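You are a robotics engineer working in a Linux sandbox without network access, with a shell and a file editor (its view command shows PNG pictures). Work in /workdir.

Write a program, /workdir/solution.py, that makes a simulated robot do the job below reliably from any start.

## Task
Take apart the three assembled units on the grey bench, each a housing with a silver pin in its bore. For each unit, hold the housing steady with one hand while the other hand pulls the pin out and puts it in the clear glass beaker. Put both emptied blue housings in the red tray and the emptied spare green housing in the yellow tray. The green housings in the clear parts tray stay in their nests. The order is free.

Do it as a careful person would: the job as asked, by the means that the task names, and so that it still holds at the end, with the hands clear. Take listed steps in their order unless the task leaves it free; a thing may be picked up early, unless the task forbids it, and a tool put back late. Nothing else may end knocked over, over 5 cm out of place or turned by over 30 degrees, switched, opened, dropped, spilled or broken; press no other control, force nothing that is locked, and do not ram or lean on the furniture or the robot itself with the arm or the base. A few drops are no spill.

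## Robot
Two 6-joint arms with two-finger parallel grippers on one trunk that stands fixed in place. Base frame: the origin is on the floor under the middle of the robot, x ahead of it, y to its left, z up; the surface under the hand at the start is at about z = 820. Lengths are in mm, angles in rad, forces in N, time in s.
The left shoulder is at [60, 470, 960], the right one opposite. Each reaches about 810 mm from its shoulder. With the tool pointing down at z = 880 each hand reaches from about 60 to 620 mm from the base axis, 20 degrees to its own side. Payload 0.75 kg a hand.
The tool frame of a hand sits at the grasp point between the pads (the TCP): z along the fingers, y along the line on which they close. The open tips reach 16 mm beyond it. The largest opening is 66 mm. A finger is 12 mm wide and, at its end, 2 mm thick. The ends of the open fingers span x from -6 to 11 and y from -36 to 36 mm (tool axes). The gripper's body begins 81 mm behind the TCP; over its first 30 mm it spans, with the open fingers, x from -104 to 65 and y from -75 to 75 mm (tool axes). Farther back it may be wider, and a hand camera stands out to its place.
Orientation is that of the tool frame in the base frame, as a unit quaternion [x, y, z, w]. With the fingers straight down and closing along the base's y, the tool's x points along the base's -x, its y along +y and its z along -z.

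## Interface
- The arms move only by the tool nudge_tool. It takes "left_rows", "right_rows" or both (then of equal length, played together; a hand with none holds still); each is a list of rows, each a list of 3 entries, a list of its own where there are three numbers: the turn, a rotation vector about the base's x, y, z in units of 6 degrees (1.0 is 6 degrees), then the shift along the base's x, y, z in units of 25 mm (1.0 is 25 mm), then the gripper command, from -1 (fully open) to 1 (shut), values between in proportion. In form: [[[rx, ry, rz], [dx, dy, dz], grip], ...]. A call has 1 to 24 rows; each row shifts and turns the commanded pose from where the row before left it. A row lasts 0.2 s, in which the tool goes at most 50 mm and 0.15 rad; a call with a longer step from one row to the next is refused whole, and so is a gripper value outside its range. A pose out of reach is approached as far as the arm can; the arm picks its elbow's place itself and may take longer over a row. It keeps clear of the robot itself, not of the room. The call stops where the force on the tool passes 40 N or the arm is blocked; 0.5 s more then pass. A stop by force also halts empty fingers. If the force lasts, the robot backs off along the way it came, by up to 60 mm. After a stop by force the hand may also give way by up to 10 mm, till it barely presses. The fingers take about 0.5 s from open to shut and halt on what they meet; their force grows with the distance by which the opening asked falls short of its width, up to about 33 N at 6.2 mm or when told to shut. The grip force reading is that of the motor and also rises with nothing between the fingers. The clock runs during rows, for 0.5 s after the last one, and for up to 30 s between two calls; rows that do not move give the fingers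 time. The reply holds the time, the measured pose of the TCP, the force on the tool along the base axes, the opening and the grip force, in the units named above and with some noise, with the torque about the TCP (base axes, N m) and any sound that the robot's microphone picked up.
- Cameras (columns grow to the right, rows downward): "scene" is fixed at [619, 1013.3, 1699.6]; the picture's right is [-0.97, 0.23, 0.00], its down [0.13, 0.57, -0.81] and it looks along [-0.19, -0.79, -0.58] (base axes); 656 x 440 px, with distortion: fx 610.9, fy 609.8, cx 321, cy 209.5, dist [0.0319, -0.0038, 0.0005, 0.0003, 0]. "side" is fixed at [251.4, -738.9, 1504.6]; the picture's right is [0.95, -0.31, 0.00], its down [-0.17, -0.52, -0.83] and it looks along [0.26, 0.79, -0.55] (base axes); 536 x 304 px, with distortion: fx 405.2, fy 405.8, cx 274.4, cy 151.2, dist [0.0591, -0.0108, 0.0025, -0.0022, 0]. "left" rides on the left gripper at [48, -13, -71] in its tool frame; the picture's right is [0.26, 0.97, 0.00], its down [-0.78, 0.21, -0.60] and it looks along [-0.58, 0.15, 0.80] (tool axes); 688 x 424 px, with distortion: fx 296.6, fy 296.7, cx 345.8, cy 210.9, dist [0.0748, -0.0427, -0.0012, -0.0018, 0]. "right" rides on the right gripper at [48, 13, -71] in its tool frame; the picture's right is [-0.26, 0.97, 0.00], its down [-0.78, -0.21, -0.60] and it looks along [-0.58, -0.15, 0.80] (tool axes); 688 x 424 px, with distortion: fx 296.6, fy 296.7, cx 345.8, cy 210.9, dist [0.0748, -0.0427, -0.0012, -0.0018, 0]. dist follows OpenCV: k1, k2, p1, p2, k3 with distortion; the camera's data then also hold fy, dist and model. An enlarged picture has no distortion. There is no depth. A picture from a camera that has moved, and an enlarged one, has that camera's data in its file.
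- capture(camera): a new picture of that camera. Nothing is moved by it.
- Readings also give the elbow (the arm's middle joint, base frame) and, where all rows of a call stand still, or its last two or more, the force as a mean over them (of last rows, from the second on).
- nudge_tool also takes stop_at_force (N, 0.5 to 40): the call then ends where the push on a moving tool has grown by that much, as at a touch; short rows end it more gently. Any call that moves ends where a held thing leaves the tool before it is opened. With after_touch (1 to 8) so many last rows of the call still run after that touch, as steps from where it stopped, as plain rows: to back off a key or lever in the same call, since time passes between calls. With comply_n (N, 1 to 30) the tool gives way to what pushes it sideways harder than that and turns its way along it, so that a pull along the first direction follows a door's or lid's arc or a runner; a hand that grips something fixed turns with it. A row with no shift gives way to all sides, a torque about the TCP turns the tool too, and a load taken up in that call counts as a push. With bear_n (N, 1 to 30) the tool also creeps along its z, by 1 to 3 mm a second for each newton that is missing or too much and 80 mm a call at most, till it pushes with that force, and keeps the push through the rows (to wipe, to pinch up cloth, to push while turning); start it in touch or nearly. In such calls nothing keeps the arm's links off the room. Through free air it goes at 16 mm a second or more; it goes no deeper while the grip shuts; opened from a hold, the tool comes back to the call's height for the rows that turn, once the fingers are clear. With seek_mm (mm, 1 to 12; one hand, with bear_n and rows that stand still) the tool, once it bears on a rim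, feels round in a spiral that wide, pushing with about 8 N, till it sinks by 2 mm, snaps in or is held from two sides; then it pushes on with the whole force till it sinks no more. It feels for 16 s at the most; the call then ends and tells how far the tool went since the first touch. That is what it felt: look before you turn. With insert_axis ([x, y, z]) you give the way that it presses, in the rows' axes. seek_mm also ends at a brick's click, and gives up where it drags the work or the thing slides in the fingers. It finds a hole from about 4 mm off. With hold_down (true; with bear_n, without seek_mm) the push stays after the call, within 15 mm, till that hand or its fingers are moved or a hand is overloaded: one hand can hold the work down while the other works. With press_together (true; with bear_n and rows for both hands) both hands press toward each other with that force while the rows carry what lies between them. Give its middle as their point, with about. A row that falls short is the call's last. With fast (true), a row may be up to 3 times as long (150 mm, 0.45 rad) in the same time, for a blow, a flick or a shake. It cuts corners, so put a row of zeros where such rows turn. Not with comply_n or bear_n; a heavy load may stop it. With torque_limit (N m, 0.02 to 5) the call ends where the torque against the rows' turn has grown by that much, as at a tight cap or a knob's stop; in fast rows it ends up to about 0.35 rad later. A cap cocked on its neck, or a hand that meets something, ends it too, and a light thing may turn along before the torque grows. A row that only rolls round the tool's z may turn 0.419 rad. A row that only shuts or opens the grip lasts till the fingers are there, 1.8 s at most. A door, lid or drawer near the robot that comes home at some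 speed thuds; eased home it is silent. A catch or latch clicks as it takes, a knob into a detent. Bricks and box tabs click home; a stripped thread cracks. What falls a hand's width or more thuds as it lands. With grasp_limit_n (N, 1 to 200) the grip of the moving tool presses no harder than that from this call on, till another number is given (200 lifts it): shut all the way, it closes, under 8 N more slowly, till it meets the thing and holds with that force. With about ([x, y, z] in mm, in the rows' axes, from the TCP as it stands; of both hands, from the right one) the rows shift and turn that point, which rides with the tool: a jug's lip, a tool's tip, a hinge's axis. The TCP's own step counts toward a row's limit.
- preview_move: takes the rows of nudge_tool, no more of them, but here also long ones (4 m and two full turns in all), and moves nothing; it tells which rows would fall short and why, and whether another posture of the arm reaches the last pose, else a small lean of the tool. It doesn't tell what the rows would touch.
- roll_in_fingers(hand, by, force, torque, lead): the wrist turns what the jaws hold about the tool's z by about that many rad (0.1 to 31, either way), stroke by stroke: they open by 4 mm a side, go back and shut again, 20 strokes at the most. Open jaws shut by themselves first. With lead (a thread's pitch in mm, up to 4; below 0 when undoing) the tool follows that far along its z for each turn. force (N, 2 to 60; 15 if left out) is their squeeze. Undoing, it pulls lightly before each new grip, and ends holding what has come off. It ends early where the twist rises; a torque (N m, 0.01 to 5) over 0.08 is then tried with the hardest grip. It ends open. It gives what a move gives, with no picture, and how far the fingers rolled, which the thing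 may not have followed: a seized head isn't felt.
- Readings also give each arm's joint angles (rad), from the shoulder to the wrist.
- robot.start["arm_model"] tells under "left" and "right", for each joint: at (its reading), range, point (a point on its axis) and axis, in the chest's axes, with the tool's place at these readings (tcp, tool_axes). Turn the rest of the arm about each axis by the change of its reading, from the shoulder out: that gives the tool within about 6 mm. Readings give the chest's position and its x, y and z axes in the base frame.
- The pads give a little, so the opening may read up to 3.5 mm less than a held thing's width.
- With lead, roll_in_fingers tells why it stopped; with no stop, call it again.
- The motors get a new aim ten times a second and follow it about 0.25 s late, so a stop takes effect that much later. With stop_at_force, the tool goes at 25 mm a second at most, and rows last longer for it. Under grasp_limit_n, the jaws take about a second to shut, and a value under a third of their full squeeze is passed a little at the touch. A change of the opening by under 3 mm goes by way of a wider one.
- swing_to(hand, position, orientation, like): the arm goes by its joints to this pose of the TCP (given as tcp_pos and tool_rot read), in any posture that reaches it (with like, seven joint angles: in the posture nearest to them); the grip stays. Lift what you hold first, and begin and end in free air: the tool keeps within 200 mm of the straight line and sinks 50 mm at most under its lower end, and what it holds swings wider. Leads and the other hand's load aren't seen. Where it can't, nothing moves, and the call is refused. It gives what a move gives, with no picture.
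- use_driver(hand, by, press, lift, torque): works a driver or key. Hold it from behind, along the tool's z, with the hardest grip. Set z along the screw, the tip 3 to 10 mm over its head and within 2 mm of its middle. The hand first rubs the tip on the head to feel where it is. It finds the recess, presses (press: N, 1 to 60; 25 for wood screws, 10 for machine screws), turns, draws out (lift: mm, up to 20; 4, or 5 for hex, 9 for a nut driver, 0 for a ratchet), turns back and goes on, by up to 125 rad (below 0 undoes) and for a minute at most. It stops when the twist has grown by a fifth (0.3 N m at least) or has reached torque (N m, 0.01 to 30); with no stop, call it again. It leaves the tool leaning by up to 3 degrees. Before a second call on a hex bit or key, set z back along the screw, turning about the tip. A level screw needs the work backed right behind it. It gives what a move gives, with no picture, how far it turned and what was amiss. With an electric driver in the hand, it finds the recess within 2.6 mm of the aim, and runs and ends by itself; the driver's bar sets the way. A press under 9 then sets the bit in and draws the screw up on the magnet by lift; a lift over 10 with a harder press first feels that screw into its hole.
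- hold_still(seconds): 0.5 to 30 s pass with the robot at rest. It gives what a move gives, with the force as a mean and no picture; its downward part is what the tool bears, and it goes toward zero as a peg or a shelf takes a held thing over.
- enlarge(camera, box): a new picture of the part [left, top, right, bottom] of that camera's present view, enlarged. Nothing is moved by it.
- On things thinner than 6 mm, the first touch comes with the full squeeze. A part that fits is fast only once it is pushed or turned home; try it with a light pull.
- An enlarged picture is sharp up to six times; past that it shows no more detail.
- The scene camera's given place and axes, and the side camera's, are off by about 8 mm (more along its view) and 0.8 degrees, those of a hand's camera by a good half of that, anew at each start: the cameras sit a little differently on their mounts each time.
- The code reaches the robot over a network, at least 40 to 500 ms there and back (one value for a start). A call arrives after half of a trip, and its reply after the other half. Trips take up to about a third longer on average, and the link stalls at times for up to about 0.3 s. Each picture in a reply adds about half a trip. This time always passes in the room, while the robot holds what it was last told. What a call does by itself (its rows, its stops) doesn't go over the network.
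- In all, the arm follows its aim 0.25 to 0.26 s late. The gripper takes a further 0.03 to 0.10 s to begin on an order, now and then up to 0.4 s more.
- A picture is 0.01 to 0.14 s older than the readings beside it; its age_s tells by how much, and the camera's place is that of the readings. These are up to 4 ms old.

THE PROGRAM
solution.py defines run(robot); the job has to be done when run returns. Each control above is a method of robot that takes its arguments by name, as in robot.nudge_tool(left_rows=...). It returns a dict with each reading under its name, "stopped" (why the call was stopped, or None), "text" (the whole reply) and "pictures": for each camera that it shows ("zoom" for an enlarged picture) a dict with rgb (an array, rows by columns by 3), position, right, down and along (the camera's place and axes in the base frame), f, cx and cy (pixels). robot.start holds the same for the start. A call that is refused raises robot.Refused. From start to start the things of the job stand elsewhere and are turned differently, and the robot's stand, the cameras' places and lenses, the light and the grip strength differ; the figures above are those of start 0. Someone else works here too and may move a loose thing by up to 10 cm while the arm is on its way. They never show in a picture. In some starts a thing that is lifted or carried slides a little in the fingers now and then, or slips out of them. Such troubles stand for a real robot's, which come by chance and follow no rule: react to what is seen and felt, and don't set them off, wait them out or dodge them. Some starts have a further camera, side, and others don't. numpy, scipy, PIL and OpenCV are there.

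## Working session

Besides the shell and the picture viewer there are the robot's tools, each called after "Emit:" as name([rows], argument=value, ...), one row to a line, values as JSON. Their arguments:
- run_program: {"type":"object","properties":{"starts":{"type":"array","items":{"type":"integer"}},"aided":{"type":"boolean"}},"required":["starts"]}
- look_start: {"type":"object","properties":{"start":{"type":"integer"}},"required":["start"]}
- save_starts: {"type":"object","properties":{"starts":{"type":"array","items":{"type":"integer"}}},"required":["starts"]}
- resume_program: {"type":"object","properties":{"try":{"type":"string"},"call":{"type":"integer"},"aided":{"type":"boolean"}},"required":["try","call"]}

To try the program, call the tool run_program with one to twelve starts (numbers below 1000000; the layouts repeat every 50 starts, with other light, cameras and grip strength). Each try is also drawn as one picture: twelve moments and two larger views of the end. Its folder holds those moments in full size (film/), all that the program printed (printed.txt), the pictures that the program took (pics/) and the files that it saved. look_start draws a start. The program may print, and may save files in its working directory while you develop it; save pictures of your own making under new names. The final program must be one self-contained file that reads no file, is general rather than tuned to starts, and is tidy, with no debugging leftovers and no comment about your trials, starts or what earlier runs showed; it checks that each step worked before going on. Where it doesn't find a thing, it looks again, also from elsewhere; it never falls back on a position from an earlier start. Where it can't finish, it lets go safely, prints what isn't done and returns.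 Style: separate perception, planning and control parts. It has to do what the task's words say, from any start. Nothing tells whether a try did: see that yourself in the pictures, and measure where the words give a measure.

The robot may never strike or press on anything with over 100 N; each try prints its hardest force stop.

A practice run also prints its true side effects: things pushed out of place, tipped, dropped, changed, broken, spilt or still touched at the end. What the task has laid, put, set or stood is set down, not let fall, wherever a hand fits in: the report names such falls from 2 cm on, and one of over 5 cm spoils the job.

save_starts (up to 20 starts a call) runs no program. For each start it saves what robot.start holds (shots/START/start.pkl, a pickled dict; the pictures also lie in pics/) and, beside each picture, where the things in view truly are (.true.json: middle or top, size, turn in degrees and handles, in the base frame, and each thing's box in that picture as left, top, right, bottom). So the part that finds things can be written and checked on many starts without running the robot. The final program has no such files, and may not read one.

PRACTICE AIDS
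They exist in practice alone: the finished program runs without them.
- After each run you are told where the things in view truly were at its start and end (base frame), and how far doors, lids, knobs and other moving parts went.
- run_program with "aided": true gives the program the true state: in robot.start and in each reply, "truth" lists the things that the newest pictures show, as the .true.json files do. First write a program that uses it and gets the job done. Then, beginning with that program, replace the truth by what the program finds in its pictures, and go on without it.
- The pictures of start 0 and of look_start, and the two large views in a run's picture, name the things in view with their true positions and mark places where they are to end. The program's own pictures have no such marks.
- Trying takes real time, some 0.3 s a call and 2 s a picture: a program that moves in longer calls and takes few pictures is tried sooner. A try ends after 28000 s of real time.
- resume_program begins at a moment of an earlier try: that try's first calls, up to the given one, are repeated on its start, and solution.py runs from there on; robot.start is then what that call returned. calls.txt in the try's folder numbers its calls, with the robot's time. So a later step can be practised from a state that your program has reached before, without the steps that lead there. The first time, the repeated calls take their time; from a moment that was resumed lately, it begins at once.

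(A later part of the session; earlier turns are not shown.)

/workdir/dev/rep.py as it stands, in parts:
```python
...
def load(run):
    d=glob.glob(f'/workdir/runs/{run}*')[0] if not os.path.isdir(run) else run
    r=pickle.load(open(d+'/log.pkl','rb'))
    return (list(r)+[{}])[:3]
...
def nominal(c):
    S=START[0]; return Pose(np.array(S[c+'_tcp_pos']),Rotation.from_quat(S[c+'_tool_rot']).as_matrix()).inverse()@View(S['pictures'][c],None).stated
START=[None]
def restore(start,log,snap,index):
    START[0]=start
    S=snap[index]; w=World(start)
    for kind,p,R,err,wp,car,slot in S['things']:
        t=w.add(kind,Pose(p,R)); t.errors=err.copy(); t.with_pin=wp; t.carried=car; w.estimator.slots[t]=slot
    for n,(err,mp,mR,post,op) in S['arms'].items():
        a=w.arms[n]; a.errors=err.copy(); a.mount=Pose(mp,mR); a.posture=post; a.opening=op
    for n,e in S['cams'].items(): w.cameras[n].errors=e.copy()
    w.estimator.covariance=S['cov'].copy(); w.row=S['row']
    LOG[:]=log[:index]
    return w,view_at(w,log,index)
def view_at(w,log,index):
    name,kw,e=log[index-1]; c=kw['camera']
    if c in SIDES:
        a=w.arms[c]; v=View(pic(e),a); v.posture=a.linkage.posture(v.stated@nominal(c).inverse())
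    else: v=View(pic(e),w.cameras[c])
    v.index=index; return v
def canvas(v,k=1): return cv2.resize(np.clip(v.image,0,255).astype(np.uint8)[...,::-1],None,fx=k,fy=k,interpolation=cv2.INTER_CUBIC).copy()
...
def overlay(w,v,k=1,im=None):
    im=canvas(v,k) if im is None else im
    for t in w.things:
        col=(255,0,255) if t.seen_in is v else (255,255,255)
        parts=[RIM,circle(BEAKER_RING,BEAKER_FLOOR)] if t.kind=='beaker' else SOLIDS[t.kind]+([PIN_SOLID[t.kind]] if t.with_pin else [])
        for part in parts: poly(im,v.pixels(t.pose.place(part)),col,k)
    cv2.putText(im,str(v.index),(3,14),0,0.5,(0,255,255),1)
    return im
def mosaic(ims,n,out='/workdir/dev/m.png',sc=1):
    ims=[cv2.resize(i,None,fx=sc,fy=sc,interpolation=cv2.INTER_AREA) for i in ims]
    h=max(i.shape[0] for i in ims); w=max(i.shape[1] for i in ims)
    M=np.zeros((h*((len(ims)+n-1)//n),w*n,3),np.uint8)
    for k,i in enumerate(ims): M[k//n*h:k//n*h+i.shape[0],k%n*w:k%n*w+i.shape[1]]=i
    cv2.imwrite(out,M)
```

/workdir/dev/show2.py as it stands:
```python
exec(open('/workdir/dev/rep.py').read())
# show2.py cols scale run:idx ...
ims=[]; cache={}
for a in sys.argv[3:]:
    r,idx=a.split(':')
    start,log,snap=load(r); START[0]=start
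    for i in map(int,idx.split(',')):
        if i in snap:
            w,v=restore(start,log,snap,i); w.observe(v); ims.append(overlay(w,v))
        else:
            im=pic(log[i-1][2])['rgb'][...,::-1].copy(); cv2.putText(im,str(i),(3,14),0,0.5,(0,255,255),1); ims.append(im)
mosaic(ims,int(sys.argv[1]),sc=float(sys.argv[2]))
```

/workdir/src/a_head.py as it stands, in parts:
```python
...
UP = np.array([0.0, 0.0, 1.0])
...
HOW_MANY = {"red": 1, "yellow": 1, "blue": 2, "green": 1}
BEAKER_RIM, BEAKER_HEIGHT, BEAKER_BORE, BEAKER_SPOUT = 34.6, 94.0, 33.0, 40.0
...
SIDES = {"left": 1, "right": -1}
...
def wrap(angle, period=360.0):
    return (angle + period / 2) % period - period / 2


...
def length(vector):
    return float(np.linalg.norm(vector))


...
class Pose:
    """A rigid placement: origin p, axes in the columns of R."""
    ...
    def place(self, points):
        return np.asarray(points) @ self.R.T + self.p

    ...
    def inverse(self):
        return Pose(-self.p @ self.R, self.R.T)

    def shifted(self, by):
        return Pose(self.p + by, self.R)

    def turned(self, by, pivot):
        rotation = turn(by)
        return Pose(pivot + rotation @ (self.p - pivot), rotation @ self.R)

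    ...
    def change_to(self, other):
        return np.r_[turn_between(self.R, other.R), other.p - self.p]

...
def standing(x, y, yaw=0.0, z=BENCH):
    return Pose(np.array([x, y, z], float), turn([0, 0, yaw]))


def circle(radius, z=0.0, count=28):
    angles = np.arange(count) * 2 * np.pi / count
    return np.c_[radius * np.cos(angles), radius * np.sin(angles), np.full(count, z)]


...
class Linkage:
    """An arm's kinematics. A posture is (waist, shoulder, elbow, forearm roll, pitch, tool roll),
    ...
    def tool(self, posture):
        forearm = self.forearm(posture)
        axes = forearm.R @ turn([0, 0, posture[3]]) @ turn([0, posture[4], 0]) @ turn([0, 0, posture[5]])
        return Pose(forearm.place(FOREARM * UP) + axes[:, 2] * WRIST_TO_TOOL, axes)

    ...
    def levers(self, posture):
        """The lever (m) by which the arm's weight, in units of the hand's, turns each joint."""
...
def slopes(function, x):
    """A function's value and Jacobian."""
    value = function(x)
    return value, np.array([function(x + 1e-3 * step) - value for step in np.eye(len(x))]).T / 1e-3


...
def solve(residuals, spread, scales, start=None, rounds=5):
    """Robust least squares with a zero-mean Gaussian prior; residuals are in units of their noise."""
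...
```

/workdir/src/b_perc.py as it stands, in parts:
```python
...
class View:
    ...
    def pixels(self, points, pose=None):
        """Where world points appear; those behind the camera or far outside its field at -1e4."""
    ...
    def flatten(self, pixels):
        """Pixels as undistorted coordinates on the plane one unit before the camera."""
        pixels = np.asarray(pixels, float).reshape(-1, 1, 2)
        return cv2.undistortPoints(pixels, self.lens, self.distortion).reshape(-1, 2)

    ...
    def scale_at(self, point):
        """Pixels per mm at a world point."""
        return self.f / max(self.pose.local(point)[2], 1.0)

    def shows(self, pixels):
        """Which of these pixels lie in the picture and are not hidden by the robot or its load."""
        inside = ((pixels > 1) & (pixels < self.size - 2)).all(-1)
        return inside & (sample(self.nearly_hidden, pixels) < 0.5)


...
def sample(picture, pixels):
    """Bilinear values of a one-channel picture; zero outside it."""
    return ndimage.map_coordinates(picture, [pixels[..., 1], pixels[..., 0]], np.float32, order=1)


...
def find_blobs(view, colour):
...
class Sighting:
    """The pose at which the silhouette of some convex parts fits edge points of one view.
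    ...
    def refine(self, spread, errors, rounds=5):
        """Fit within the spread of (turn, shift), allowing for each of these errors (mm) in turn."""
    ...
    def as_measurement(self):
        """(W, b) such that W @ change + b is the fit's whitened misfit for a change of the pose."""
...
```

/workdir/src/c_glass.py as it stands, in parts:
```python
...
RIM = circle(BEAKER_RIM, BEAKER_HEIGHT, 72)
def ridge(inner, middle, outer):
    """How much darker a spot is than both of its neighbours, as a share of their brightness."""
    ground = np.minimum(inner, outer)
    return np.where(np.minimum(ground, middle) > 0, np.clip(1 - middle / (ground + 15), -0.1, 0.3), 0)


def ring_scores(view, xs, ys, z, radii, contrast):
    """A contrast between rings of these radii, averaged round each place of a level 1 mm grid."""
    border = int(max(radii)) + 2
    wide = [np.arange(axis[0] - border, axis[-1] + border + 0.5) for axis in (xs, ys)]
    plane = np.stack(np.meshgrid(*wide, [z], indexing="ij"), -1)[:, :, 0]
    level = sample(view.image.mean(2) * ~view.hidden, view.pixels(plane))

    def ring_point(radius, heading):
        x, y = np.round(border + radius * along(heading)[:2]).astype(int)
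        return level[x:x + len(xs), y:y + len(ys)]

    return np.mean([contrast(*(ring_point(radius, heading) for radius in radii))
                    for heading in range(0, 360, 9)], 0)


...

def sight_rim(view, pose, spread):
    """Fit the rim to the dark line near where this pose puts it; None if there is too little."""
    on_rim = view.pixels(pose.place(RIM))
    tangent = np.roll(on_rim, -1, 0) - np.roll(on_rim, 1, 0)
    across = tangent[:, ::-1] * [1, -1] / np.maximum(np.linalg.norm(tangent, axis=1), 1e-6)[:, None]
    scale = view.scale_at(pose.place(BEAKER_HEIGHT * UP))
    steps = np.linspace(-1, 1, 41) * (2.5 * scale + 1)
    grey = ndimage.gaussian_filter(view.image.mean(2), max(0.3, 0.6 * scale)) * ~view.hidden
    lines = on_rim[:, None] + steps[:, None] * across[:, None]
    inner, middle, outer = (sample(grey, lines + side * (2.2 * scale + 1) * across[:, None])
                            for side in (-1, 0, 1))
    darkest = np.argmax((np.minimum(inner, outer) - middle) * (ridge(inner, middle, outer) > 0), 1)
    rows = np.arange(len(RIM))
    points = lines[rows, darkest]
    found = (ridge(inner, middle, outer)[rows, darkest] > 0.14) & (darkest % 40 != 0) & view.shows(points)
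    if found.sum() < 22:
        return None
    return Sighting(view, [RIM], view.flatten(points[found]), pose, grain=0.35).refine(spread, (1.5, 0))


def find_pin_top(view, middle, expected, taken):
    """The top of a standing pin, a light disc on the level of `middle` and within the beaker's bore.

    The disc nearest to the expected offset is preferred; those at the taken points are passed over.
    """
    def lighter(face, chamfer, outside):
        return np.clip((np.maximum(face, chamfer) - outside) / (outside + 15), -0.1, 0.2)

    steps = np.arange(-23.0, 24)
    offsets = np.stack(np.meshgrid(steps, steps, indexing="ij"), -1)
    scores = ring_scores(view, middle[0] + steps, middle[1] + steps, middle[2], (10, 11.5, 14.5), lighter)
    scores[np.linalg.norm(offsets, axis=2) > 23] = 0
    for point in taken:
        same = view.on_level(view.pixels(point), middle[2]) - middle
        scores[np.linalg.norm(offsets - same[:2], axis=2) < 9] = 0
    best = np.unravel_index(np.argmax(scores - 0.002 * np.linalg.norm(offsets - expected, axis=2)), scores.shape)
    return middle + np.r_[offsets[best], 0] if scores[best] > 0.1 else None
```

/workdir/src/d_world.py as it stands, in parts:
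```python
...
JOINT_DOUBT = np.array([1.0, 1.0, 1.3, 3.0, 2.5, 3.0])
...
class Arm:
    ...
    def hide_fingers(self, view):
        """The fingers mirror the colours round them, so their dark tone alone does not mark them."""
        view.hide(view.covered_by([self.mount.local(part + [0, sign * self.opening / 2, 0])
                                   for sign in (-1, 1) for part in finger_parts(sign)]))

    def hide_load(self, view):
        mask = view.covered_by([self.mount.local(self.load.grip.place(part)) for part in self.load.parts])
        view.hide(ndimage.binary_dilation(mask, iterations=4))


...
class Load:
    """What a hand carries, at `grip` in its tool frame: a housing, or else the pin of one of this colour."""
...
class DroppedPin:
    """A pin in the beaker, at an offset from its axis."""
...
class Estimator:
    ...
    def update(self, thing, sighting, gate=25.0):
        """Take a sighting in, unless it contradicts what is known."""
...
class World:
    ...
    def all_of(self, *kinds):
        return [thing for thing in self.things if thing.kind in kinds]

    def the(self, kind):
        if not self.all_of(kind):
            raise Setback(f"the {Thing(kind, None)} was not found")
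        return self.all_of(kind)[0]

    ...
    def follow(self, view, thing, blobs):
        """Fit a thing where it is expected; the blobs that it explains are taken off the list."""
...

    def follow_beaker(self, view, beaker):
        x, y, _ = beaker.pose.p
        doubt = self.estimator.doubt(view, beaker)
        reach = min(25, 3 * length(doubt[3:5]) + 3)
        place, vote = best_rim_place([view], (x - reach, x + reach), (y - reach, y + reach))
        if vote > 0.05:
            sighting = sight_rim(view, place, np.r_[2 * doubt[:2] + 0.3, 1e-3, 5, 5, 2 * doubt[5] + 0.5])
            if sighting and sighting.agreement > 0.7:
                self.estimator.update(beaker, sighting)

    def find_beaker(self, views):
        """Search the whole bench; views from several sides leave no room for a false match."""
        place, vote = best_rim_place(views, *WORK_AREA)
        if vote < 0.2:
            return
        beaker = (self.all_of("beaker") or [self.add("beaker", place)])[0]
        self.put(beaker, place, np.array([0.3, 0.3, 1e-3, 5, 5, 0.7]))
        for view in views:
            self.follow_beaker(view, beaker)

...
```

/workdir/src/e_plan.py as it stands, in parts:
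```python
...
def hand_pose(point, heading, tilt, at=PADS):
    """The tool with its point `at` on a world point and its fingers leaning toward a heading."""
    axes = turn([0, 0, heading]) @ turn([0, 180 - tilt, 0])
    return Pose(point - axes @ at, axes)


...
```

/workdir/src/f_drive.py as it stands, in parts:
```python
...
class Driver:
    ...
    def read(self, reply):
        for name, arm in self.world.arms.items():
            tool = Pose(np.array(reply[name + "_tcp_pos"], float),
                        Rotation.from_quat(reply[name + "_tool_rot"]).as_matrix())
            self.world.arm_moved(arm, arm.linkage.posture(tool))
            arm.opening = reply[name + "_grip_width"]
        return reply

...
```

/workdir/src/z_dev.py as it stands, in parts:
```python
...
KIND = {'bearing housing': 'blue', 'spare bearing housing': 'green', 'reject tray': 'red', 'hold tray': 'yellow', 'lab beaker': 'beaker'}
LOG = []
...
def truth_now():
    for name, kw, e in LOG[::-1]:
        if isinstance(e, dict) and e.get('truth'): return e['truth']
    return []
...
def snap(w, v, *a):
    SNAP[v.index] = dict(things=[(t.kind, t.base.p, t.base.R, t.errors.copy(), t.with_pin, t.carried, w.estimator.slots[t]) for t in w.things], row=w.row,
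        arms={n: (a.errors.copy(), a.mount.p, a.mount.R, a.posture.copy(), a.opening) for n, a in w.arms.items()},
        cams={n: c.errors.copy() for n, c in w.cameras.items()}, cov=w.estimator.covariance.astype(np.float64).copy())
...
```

View /workdir/dev/m.png

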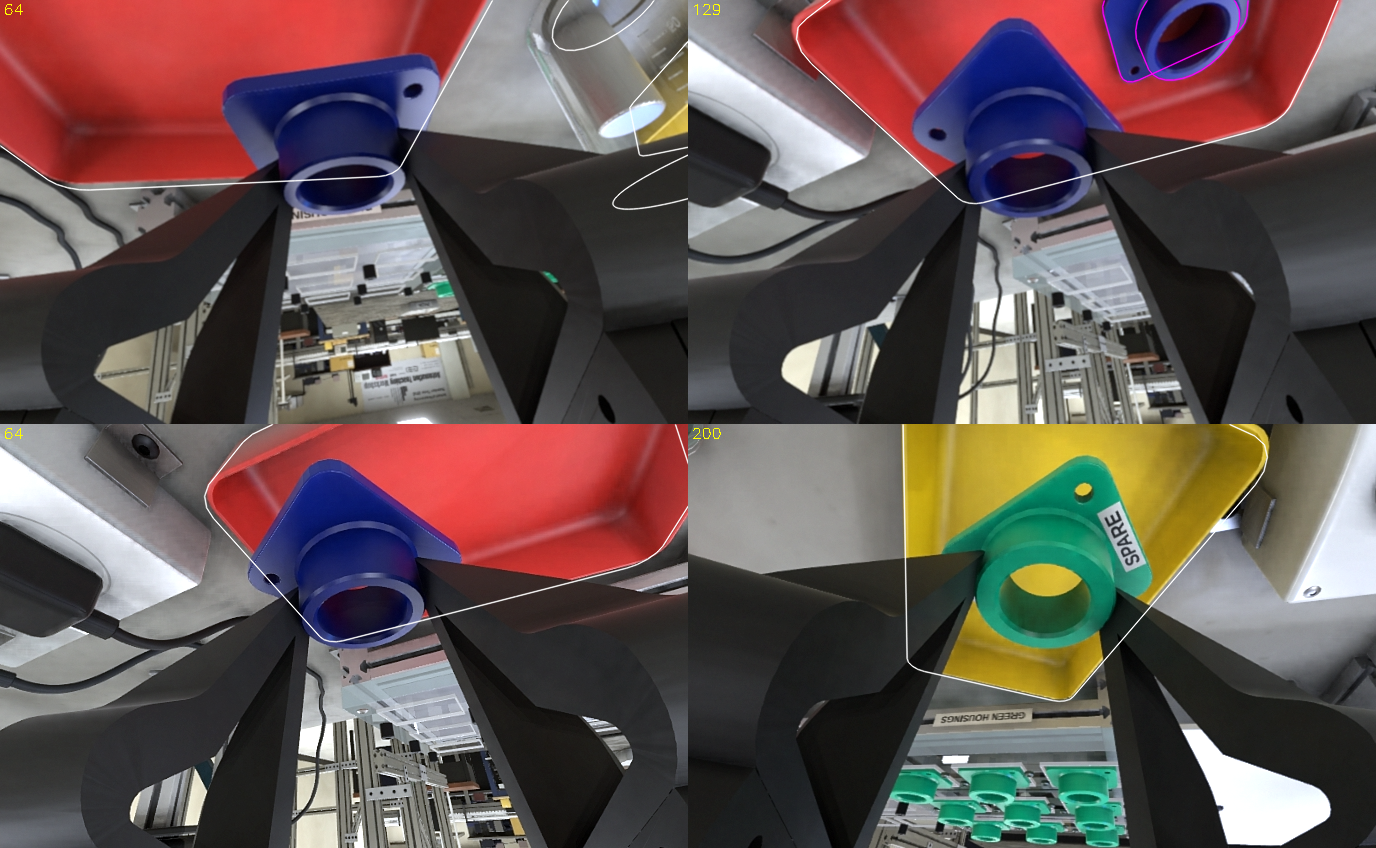

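```bash
cd /workdir; export OMP_NUM_THREADS=1; python - <<'E'
def sub(path, old, new, count=1):
    s=open(path).read()
    assert old in s, (path, old[:60])
    open(path,'w').write(s.replace(old,new,count))
sub('src/z_dev.py',"row=w.row,","row=w.row, dropped=[(p.colour, p.offset.copy(), p.seen) for p in w.dropped],\n        loads={n: (a.load.colour, a.load.grip.p, a.load.grip.R, w.things.index(a.load.housing) if a.load.housing else None) for n, a in w.arms.items() if a.load},")
sub('dev/rep.py',"    LOG[:]=log[:index]\n","""    LOG[:]=log[:index]
    w.dropped=[DroppedPin(*p) for p in S.get('dropped',[])]
    for n,(col,p,R,k) in S.get('loads',{}).items(): w.arms[n].load=Load(col,Pose(p,R),None if k is None else w.things[k])
    if 'loads' not in S:
        for a in w.arms.values():
            if 22<a.opening<25: a.load=Load('blue',hand_pose(48*UP,0,44).inverse())
""")
sub('dev/rep.py',"@nominal(c).inverse())\n","@nominal(c).inverse()); a.hide_fingers(v)\n")
sub('dev/rep.py',"    for t in w.things:\n        col=","    cs,_=cv2.findContours(v.hidden.astype(np.uint8),cv2.RETR_LIST,cv2.CHAIN_APPROX_SIMPLE); cv2.drawContours(im,[(c*k).astype(np.int32) for c in cs],-1,(255,200,0),1)\n    for t in w.things:\n        col=")
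sub('dev/show2.py',"        else:\n","        elif log[i-1][0] in('capture','enlarge'):\n")
E
python dev/show2.py 3 0.75 017_start4:40,43,45 017_start2:35,36,37,38,39,40,41,42 017_start0:164,165,166,167,168,169,170,171 > /dev/null
```

```text
(no output)
```

View /workdir/dev/m.png

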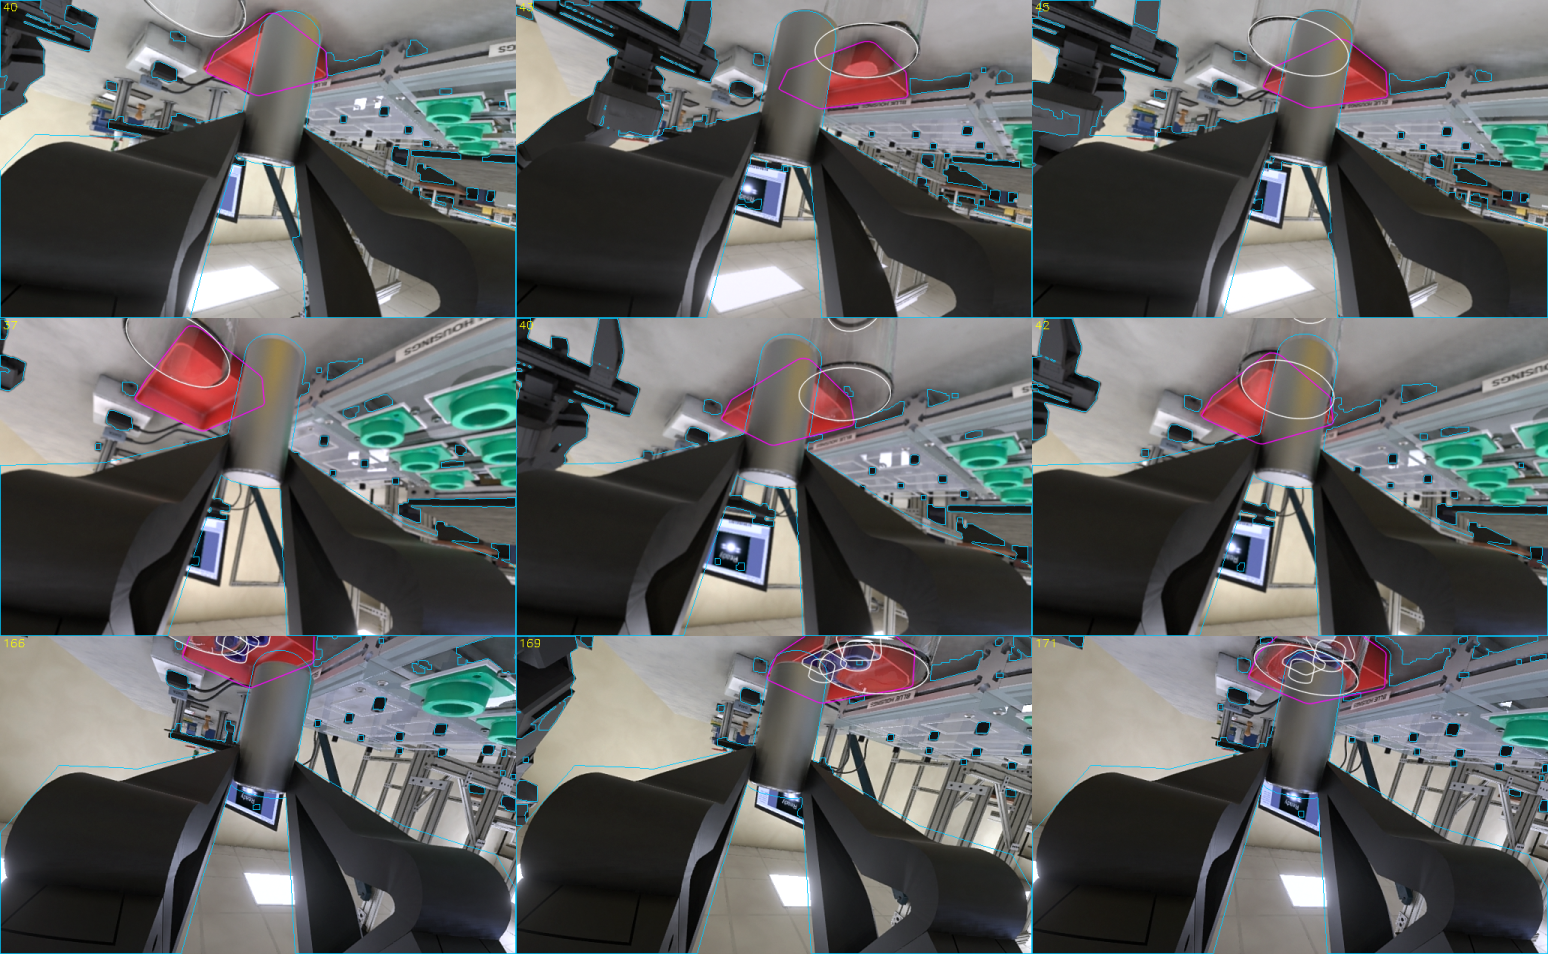

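```bash
cd /workdir; export OMP_NUM_THREADS=1; python - <<'E'
def sub(path, old, new, count=1):
    s=open(path).read()
    assert old in s, (path, old[:60])
    open(path,'w').write(s.replace(old,new,count))
s=open('src/c_glass.py').read()
a=s.index('def sight_rim'); b=s.index('def find_pin_top')
s=s[:a]+'''def sight_rim(view, pose, reach, spread):
    """Fit the rim to a dark ring within reach of where this pose puts it; None if there is too little."""
    camera, middle = view.pose, pose.place(BEAKER_HEIGHT * UP)
    scale, (ray, distance) = view.scale_at(middle), (middle - camera.p, length(middle - camera.p))
    on_rim = view.pixels(pose.place(RIM))
    if np.mean(view.shows(on_rim)) < 0.25:
        return None
    grey = ndimage.gaussian_filter(view.image.mean(2), max(0.3, 0.6 * scale)) * ~view.hidden
    tangent = np.roll(on_rim, -1, 0) - np.roll(on_rim, 1, 0)
    across = tangent[:, ::-1] * [1, -1] / np.maximum(np.linalg.norm(tangent, axis=1), 1e-6)[:, None]

    def darkness(pixels, normals):
        return ridge(*(sample(grey, pixels + side * (2.6 * scale + 1) * normals) for side in (-1, 0, 1)))

    steps = np.arange(-reach, reach + 0.1, 1.0)
    sideways = np.stack(np.meshgrid(steps, steps), -1).reshape(-1, 2) @ camera.R[:, :2].T
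    depths = np.arange(-3, 4) * 0.025
    shifts = np.vstack([sideways + depth * ray for depth in depths if abs(depth) * distance <= reach])
    votes = darkness(view.pixels(pose.place(RIM[::2]) + shifts[:, None]), across[::2]).mean(1)
    pose = pose.shifted(shifts[np.argmax(votes)])

    lines = view.pixels(pose.place(RIM))[:, None] + np.linspace(-1, 1, 31)[:, None] * (2 * scale + 1) * across[:, None]
    dark = darkness(lines, across[:, None])
    rows, darkest = np.arange(len(RIM)), np.argmax(dark, 1)
    points = lines[rows, darkest]
    found = (dark[rows, darkest] > 0.14) & (darkest % 30 != 0) & view.shows(points)
    if found.sum() < max(18, 0.45 * view.shows(points).sum()):
        return None
    return Sighting(view, [RIM], view.flatten(points[found]), pose, grain=0.35).refine(spread, (1.5, 0))


'''+s[b:]
s=s.replace("np.clip(1 - middle / (ground + 15), -0.1, 0.3), 0)","np.clip((ground - middle) / (ground + 15), -0.1, None), 0)")
s=s.replace("    return np.mean([contrast(*(ring_point(radius, heading) for radius in radii))\n","    return np.mean([np.minimum(contrast(*(ring_point(radius, heading) for radius in radii)), 0.3)\n")
s=s.replace("votes = darkness(view.pixels(pose.place(RIM[::2]) + shifts[:, None]), across[::2]).mean(1)","votes = np.minimum(darkness(view.pixels(pose.place(RIM[::2]) + shifts[:, None]), across[::2]), 0.3).mean(1)")
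open('src/c_glass.py','w').write(s)
s=open('src/d_world.py').read()
a=s.index('    def follow_beaker'); b=s.index('    def find_beaker')
s=s[:a]+'''    def follow_beaker(self, view, beaker):
        doubt = self.estimator.doubt(view, beaker)
        reach = min(20, 2.5 * length(doubt[3:]) + 3)
        sighting = sight_rim(view, beaker.pose, reach, np.r_[2 * doubt[:2] + 0.3, 1e-3, 2 * doubt[3:] + 2])
        if sighting and sighting.agreement > 0.7:
            self.estimator.update(beaker, sighting)

'''+s[b:]
open('src/d_world.py','w').write(s)
E
git -C /workdir status >/dev/null 2>&1 || (git init -q . && printf 'runs\nshots\npics\nstart0\n*.png\n*.pkl\n' > .gitignore); git add -A >/dev/null; git -c user.name=a -c user.email=a@b commit -qm wip
cat > dev/t_rim.py <<'E'
exec(open('/workdir/dev/rep.py').read())
VERBOSE=False
from collections import Counter
C=Counter()
for r in sys.argv[1:]:
    start,log,snap=load(r); START[0]=start; out=[]
    for i in sorted(snap):
        if not any(t[0]=='beaker' for t in snap[i]['things']) or i<18: continue
        w,v=restore(start,log,snap,i); b=w.the('beaker')
        if v.camera in w.arms.values() and v.camera.load: v.camera.hide_load(v)
        vis=np.mean(v.shows(v.pixels(b.pose.place(RIM))))
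        if vis<.3: continue
        doubt=w.estimator.doubt(v,b); reach=min(20,2.5*length(doubt[3:])+3); t0=time.time()
        s=sight_rim(v,b.pose,reach,np.r_[2*doubt[:2]+.3,1e-3,2*doubt[3:]+2]); dt=time.time()-t0
        k=log[i-1][1]['camera']; k='hand' if k in SIDES else k
        ch=s and v.pose.R.T@(s.pose.place(94*UP)-b.pose.place(94*UP))
        res='none' if not s else 'disagree' if s.agreement<=.7 else 'ok' if w.estimator.update(b,s) else 'gate'
        C[k,vis>.6,res]+=1
        if res!='ok' and vis>.6: out.append(f'{i}{k[:2]}:{res} v{vis:.1f}'+(f' a{s.agreement:.2f} n{len(s.edge)} {ch}' if s else ''))
    print(r,out)
print(sorted(C.items()))
E
timeout 550 python dev/t_rim.py 017_start0 017_start2 017_start4
```

```text
017_start0 ['41ha:gate v0.6 a0.92 n26 [ -4.4   6.6 -13.2]', '80sc:none v1.0', '103ha:disagree v0.6 a0.70 n23 [-0.7 -0.7 -1.4]', '117ha:gate v1.0 a0.73 n52 [ -3.7   5.6 -14.9]', '124sc:none v1.0', '144sc:none v1.0', '169ha:disagree v0.8 a0.68 n34 [ -5.6   3.7 -10.1]', '177sc:none v1.0', '185ha:disagree v0.8 a0.61 n28 [ 5.9  6.8 -8.9]', '189sc:none v1.0', '197ha:disagree v0.8 a0.63 n30 [ 6.9  4.7 -5.6]', '201sc:none v1.0', '211ha:disagree v0.6 a0.68 n22 [-1.5 -1.6 -1.5]', '213sc:none v1.0', '221ha:disagree v0.7 a0.45 n33 [ 6.6  3.9 -4.7]', '225sc:none v1.0', '233ha:none v0.7', '237sc:none v1.0', '245ha:none v0.7']
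017_start2 ['37ha:none v0.8', '53ha:none v0.8', '66ha:none v0.9', '69si:none v1.0', '74ha:gate v1.0 a0.93 n40 [-11.5   8.4   1.2]', '113ha:gate v0.7 a0.93 n41 [-0.4  1.4 -6.8]', '129ha:gate v0.7 a0.91 n34 [ 0.3  1.6 -5.4]', '184ha:gate v0.8 a0.81 n26 [-0.9 -1.5  1.4]', '203ha:gate v0.6 a0.78 n27 [-1.   3.  -7.1]', '213ha:gate v1.0 a0.93 n30 [ 6.2 -1.8 -1.2]', '216si:none v1.0', '236si:none v1.0']
017_start4 ['43ha:disagree v0.7 a0.69 n29 [ 2.3 -2.9  4.5]', '71ha:disagree v0.7 a0.67 n30 [-0.3 -0.9  0.6]', '83ha:disagree v0.7 a0.67 n30 [ 1.4 -1.7  3.1]', '181ha:disagree v0.6 a0.59 n22 [ 2.3  5.6 -5.2]', '184ha:disagree v0.6 a0.69 n26 [2.1 0.3 2.6]']
[(('hand', np.False_, 'disagree'), 4), (('hand', np.False_, 'gate'), 4), (('hand', np.False_, 'none'), 20), (('hand', np.False_, 'ok'), 15), (('hand', np.True_, 'disagree'), 11), (('hand', np.True_, 'gate'), 8), (('hand', np.True_, 'none'), 5), (('hand', np.True_, 'ok'), 13), (('scene', np.True_, 'none'), 9), (('scene', np.True_, 'ok'), 18), (('side', np.True_, 'none'), 3), (('side', np.True_, 'ok'), 24)]bash: git: command not found
bash: git: command not found
bash: git: command not found
```

```bash
cd /workdir; export OMP_NUM_THREADS=1; cat > dev/t_rim2.py <<'E'
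exec(open('/workdir/dev/rep.py').read())
VERBOSE=False; ims=[]
for a in sys.argv[1:]:
    r,idx=a.split(':'); start,log,snap=load(r); START[0]=start
    for i in map(int,idx.split(',')):
        w,v=restore(start,log,snap,i); b=w.the('beaker')
        if v.camera in w.arms.values() and v.camera.load: v.camera.hide_load(v)
        doubt=w.estimator.doubt(v,b); reach=min(20,2.5*length(doubt[3:])+3)
        s=sight_rim(v,b.pose,reach,np.r_[2*doubt[:2]+.3,1e-3,2*doubt[3:]+2]); print(a,i,doubt,reach)
        c=v.pixels(b.pose.place(94*UP)); k=380/(100*v.scale_at(b.pose.place(94*UP)))
        M=np.array([[k,0,190-k*c[0]],[0,k,130-k*c[1]]]); im=cv2.warpAffine(canvas(v),M,(380,260),flags=cv2.INTER_CUBIC)
        T=lambda p:(p@M[:,:2].T+M[:,2])
        for p in T(v.pixels(b.pose.place(RIM[::2]))): cv2.circle(im,tuple(p.astype(int).tolist()),1,(255,255,255),-1)
        if s:
            for p in T(v.pixels(v.pose.place(np.c_[s.edge,np.ones(len(s.edge))]*100))): cv2.circle(im,tuple(p.astype(int).tolist()),1,(0,255,0),-1)
        cv2.putText(im,str(i),(3,14),0,0.5,(0,255,255),1); ims.append(im)
mosaic(ims,4)
E
python dev/t_rim2.py 017_start0:41,80,117,169 017_start2:37,66,74,113,184,213 017_start4:43,181
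```

```text
017_start0:41,80,117,169 41 [0.4 0.4 0.4 1.9 2.1 1.6] 11.212506014015554
017_start0:41,80,117,169 80 [0.2 0.2 0.2 0.6 2.3 1.8] 10.480062917233917
017_start0:41,80,117,169 117 [0.3 0.3 0.3 8.1 8.2 1.3] 20
017_start0:41,80,117,169 169 [0.3 0.4 0.4 1.7 1.9 1.5] 10.315064811378011
017_start2:37,66,74,113,184,213 37 [0.4 0.4 0.4 1.9 2.4 1.7] 11.809195435569517
017_start2:37,66,74,113,184,213 66 [0.3 0.4 0.4 8.2 8.2 1.4] 20
017_start2:37,66,74,113,184,213 74 [0.3 0.3 0.3 1.3 1.5 1.5] 9.228592191683845
017_start2:37,66,74,113,184,213 113 [0.3 0.3 0.3 1.5 1.4 1.3] 9.206885509433565
017_start2:37,66,74,113,184,213 184 [0.3 0.3 0.4 1.7 1.8 1.4] 10.102812355012642
017_start2:37,66,74,113,184,213 213 [0.3 0.3 0.3 8.1 8.1 1.2] 20
017_start4:43,181 43 [0.3 0.4 0.4 1.7 1.9 1.4] 10.213405365892946
017_start4:43,181 181 [0.3 0.3 0.4 1.7 1.8 1.4] 10.141034699900143
```

View /workdir/dev/m.png

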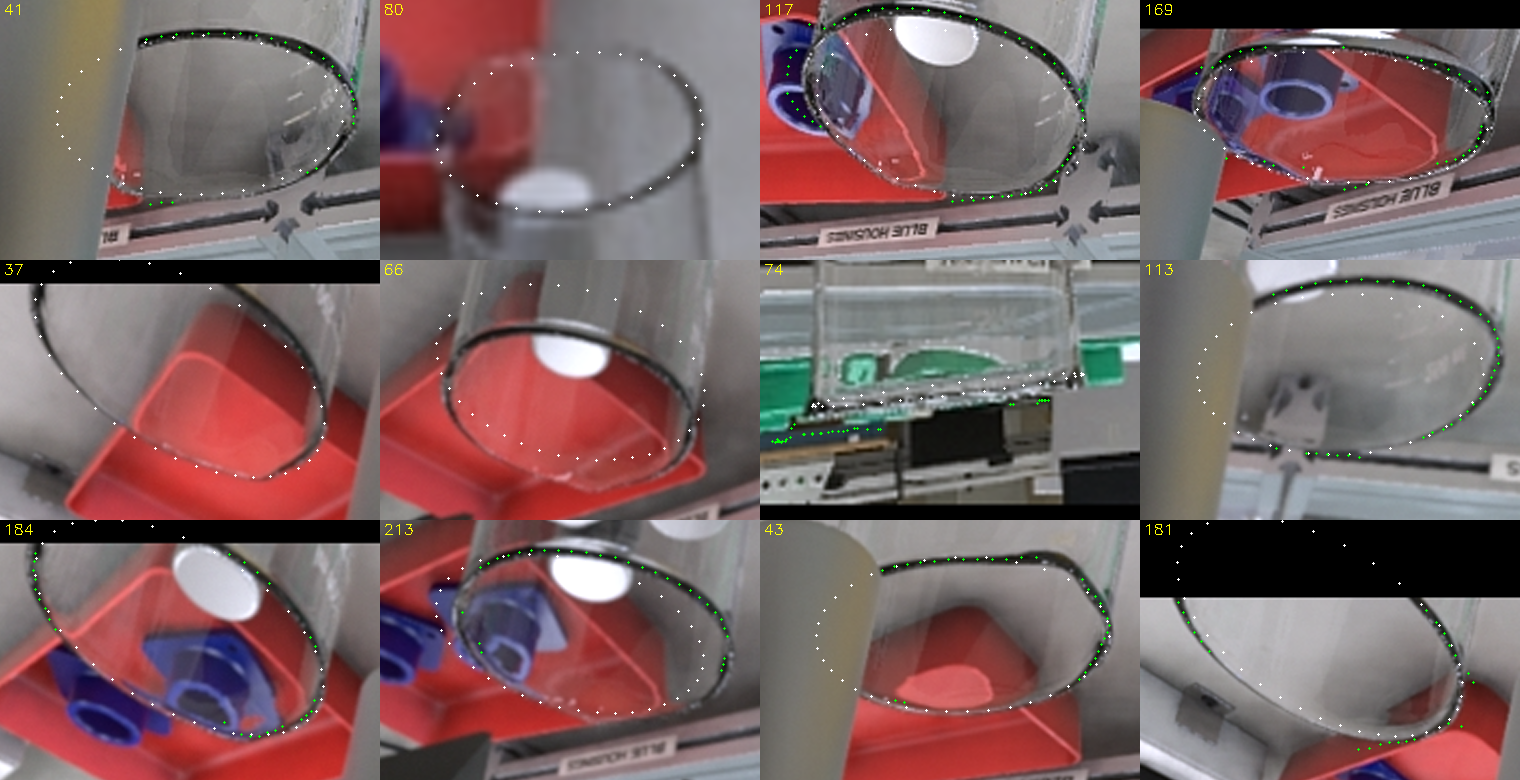

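```bash
cd /workdir; export OMP_NUM_THREADS=1; cat > dev/t_inn.py <<'E'
exec(open('/workdir/dev/rep.py').read())
VERBOSE=False
# collect all hand-camera sightings with the true poses, for offline model fits
out=[]
for r in sys.argv[1:]:
    start,log,snap=load(r); START[0]=start
    for i in sorted(snap):
        k=log[i-1][1]['camera']
        if k not in SIDES: continue
        w,v=restore(start,log,snap,i); a=v.camera
        if not w.things: continue
        if a.load: a.hide_load(v)
        T=truth_now(); prevq=None
        for t in w.all_of(*HOW_MANY):
            if t.carried: continue
            got=[]; up=w.estimator.update
            w.estimator.update=lambda th,s,gate=25: got.append(s) or True
            w.follow(v,t,find_blobs(v,t.kind)); w.estimator.update=up
            c=[x for x in T if KIND.get(x['name'])==t.kind]
            if not got or not c: continue
            x=min(c,key=lambda x:length(np.array(x['centre'][:2])-t.pose.p[:2]))
            if length(np.array(x['centre'][:2])-t.pose.p[:2])>15: continue
            s=got[0]; W,b=s.as_measurement()
            out.append(dict(run=r,i=i,arm=k,q=v.posture,mount=(a.mount.p,a.mount.R),shoulder=a.linkage.shoulder,kind=t.kind,truth=x,W=W,b=b,pose=(s.pose.p,s.pose.R),cam=(s.camera.p,s.camera.R),pred=(t.pose.p,t.pose.R),doubt=w.estimator.doubt(v,t),load=bool(a.load),cov=s.coverage))
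    pickle.dump(out,open('/workdir/dev/inn_'+sys.argv[1]+'.pkl','wb'))
E
(timeout 560 python dev/t_inn.py 017_start1 017_start5 016_start3 & timeout 560 python dev/t_inn.py 017_start2 017_start6 017_start0; wait); cat > dev/t_inn2.py <<'E'
import pickle,glob,numpy as np
np.set_printoptions(precision=1,suppress=True,linewidth=200)
D=sum([pickle.load(open(f,'rb')) for f in glob.glob('/workdir/dev/inn_*.pkl')],[])
print(len(D))
for kinds in (('blue','green'),('red','yellow')):
    S=[d for d in D if d['kind'] in kinds and d['cov']>.55 and d['i']>18 and np.linalg.norm(d['pose'][0]-d['cam'][0])<(200 if kinds[0]=='blue' else 350)]
    e=np.array([d['pose'][0]-d['pred'][0] for d in S]); s=np.array([d['doubt'][3:] for d in S])
    print(kinds,len(S),'rms',np.sqrt((e**2).mean(0)),'max',np.abs(e).max(0),'doubt',s.mean(0),'z rms',np.sqrt(((e/s)**2).mean(0)))
E
python dev/t_inn2.py
```

```text
627
('blue', 'green') 78 rms [1.1 1.  1.7] max [3.9 2.9 4.5] doubt [1.8 1.9 1.3] z rms [0.5 0.6 1.1]
('red', 'yellow') 21 rms [3.2 2.3 2. ] max [8.5 7.5 4. ] doubt [1.4 1.5 1.4] z rms [2.6 1.6 1.3]
```

```bash
cd /workdir; export OMP_NUM_THREADS=1; cat > dev/t_inn3.py <<'E'
exec(open('/workdir/dev/rep.py').read())
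from scipy.optimize import least_squares
D=sum([pickle.load(open(f,'rb')) for f in glob.glob('/workdir/dev/inn_*.pkl')],[])
def prep(d):
    L=Linkage(d['shoulder']); x=d['truth']; P=Pose(*d['pose']); C=Pose(*d['cam']); M=Pose(*d['mount'])
    z=x['centre'][2]-(11 if d['kind']=='blue' else 10 if d['kind']=='green' else 17); z=820 if z<822 else 823
    yaw=P.yaw+wrap(x['yaw']-P.yaw,180); T=standing(*x['centre'][:2],yaw,z); lev=L.levers(d['q'])
    def f(e):  # 6 joint, 3 stand, 4 flex, 2 tilt, 6 gain
        cam=L.tool(d['q']+e[:6]+np.r_[0,e[9:13],0]*lev+e[15:21]*d['q']/100).shifted(e[6:9]).turned([e[13],e[14],0],L.shoulder)@M
        return P.change_to(C@cam.inverse()@T)
    e=np.zeros(21); return f
for name,spread in (('offsets',np.r_[JOINT_DOUBT,3,3,3,[1e-3]*12]),('+flex',np.r_[JOINT_DOUBT,3,3,3,2,2,5,5,[1e-3]*8]),('+tilt',np.r_[JOINT_DOUBT,3,3,3,[1e-3]*4,.5,.5,[1e-3]*6]),('+gain',np.r_[JOINT_DOUBT,3,3,3,[1e-3]*6,[1]*6])):
    R={}; X=[]
    for key in sorted({(d['run'],d['arm']) for d in D}):
        S=[d for d in D if (d['run'],d['arm'])==key and d['cov']>.4]; F=[prep(d) for d in S]
        e=np.zeros(21)
        for it in range(3):
            H=np.diag(1/spread**2); g=-e/spread**2; rs=[]
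            for d,f in zip(S,F):
                v,J=slopes(f,e); r=d['W']@v+d['b']; A=d['W']@J; sh=d['W']*[.4,.4,.4,1,1,1]; Ci=np.linalg.inv(sh@sh.T+np.eye(6))
                chi=r@Ci@r; wt=1/(1+chi/12); H+=wt*A.T@Ci@A; g-=wt*A.T@Ci@r; rs.append((chi,sh.T@Ci@r*[.4,.4,.4,1,1,1]))
            e=e+np.linalg.solve(H,g)
        X.append(e)
        for d,r in zip(S,rs): R.setdefault(d['kind'],[]).append(np.r_[r[0],r[1]])
    print(name,{k:(len(v),np.percentile(np.array(v)[:,0],[50,90])) for k,v in R.items()})
    print('   mean',np.mean(X,0),'\n   sd',np.std(X,0))
E
timeout 560 python dev/t_inn3.py
```

```text
offsets {'yellow': (86, array([13.5, 39.7])), 'green': (79, array([ 4.8, 14.1])), 'red': (98, array([ 18.2, 104.1])), 'blue': (212, array([ 6. , 40.9]))}
   mean [ 0.5  0.1  0.  -1.4 -0.3  1.1 -0.7  1.3  1.4 -0.   0.   0.   0.  -0.  -0.   0.  -0.  -0.  -0.  -0.  -0. ] 
   sd [0.6 0.3 0.3 1.7 1.1 2.1 3.6 2.4 0.9 0.  0.  0.  0.  0.  0.  0.  0.  0.  0.  0.  0. ]
+flex {'yellow': (86, array([13.6, 33.5])), 'green': (79, array([ 4.6, 16.2])), 'red': (98, array([ 18.2, 103.7])), 'blue': (212, array([ 5.9, 40.5]))}
   mean [ 0.5  0.1 -0.2 -1.4 -0.3  1.1 -0.8  1.2  1.3 -0.1  0.7  2.   1.7 -0.  -0.  -0.  -0.   0.  -0.  -0.  -0. ] 
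   sd [0.6 0.4 0.4 1.7 1.  2.1 3.6 2.2 1.  0.5 0.9 2.4 1.7 0.  0.  0.  0.  0.  0.  0.  0. ]
+tilt {'yellow': (86, array([13. , 37.9])), 'green': (79, array([ 4.6, 14.9])), 'red': (98, array([ 17.2, 104. ])), 'blue': (212, array([ 5.7, 40.3]))}
   mean [ 0.5  0.1 -0.  -1.4 -0.3  1.1 -0.8  1.5  1.4 -0.   0.   0.   0.  -0.1 -0.1  0.  -0.  -0.  -0.  -0.  -0. ] 
   sd [0.6 0.4 0.3 1.7 1.1 2.1 3.7 2.6 1.  0.  0.  0.  0.  0.3 0.4 0.  0.  0.  0.  0.  0. ]
+gain {'yellow': (86, array([13.5, 36.8])), 'green': (79, array([ 4.7, 14.6])), 'red': (98, array([ 17.8, 103.5])), 'blue': (212, array([ 5.9, 39.9]))}
   mean [ 0.4  0.1  0.2 -1.4  0.   1.1 -0.8  1.4  1.   0.   0.   0.   0.  -0.  -0.  -0.1 -0.3 -0.3 -0.4 -0.4 -0.1] 
   sd [0.6 0.3 0.5 1.7 1.1 2.1 3.4 2.7 0.9 0.  0.  0.  0.  0.  0.  0.3 0.3 0.3 0.3 0.3 0.1]
```

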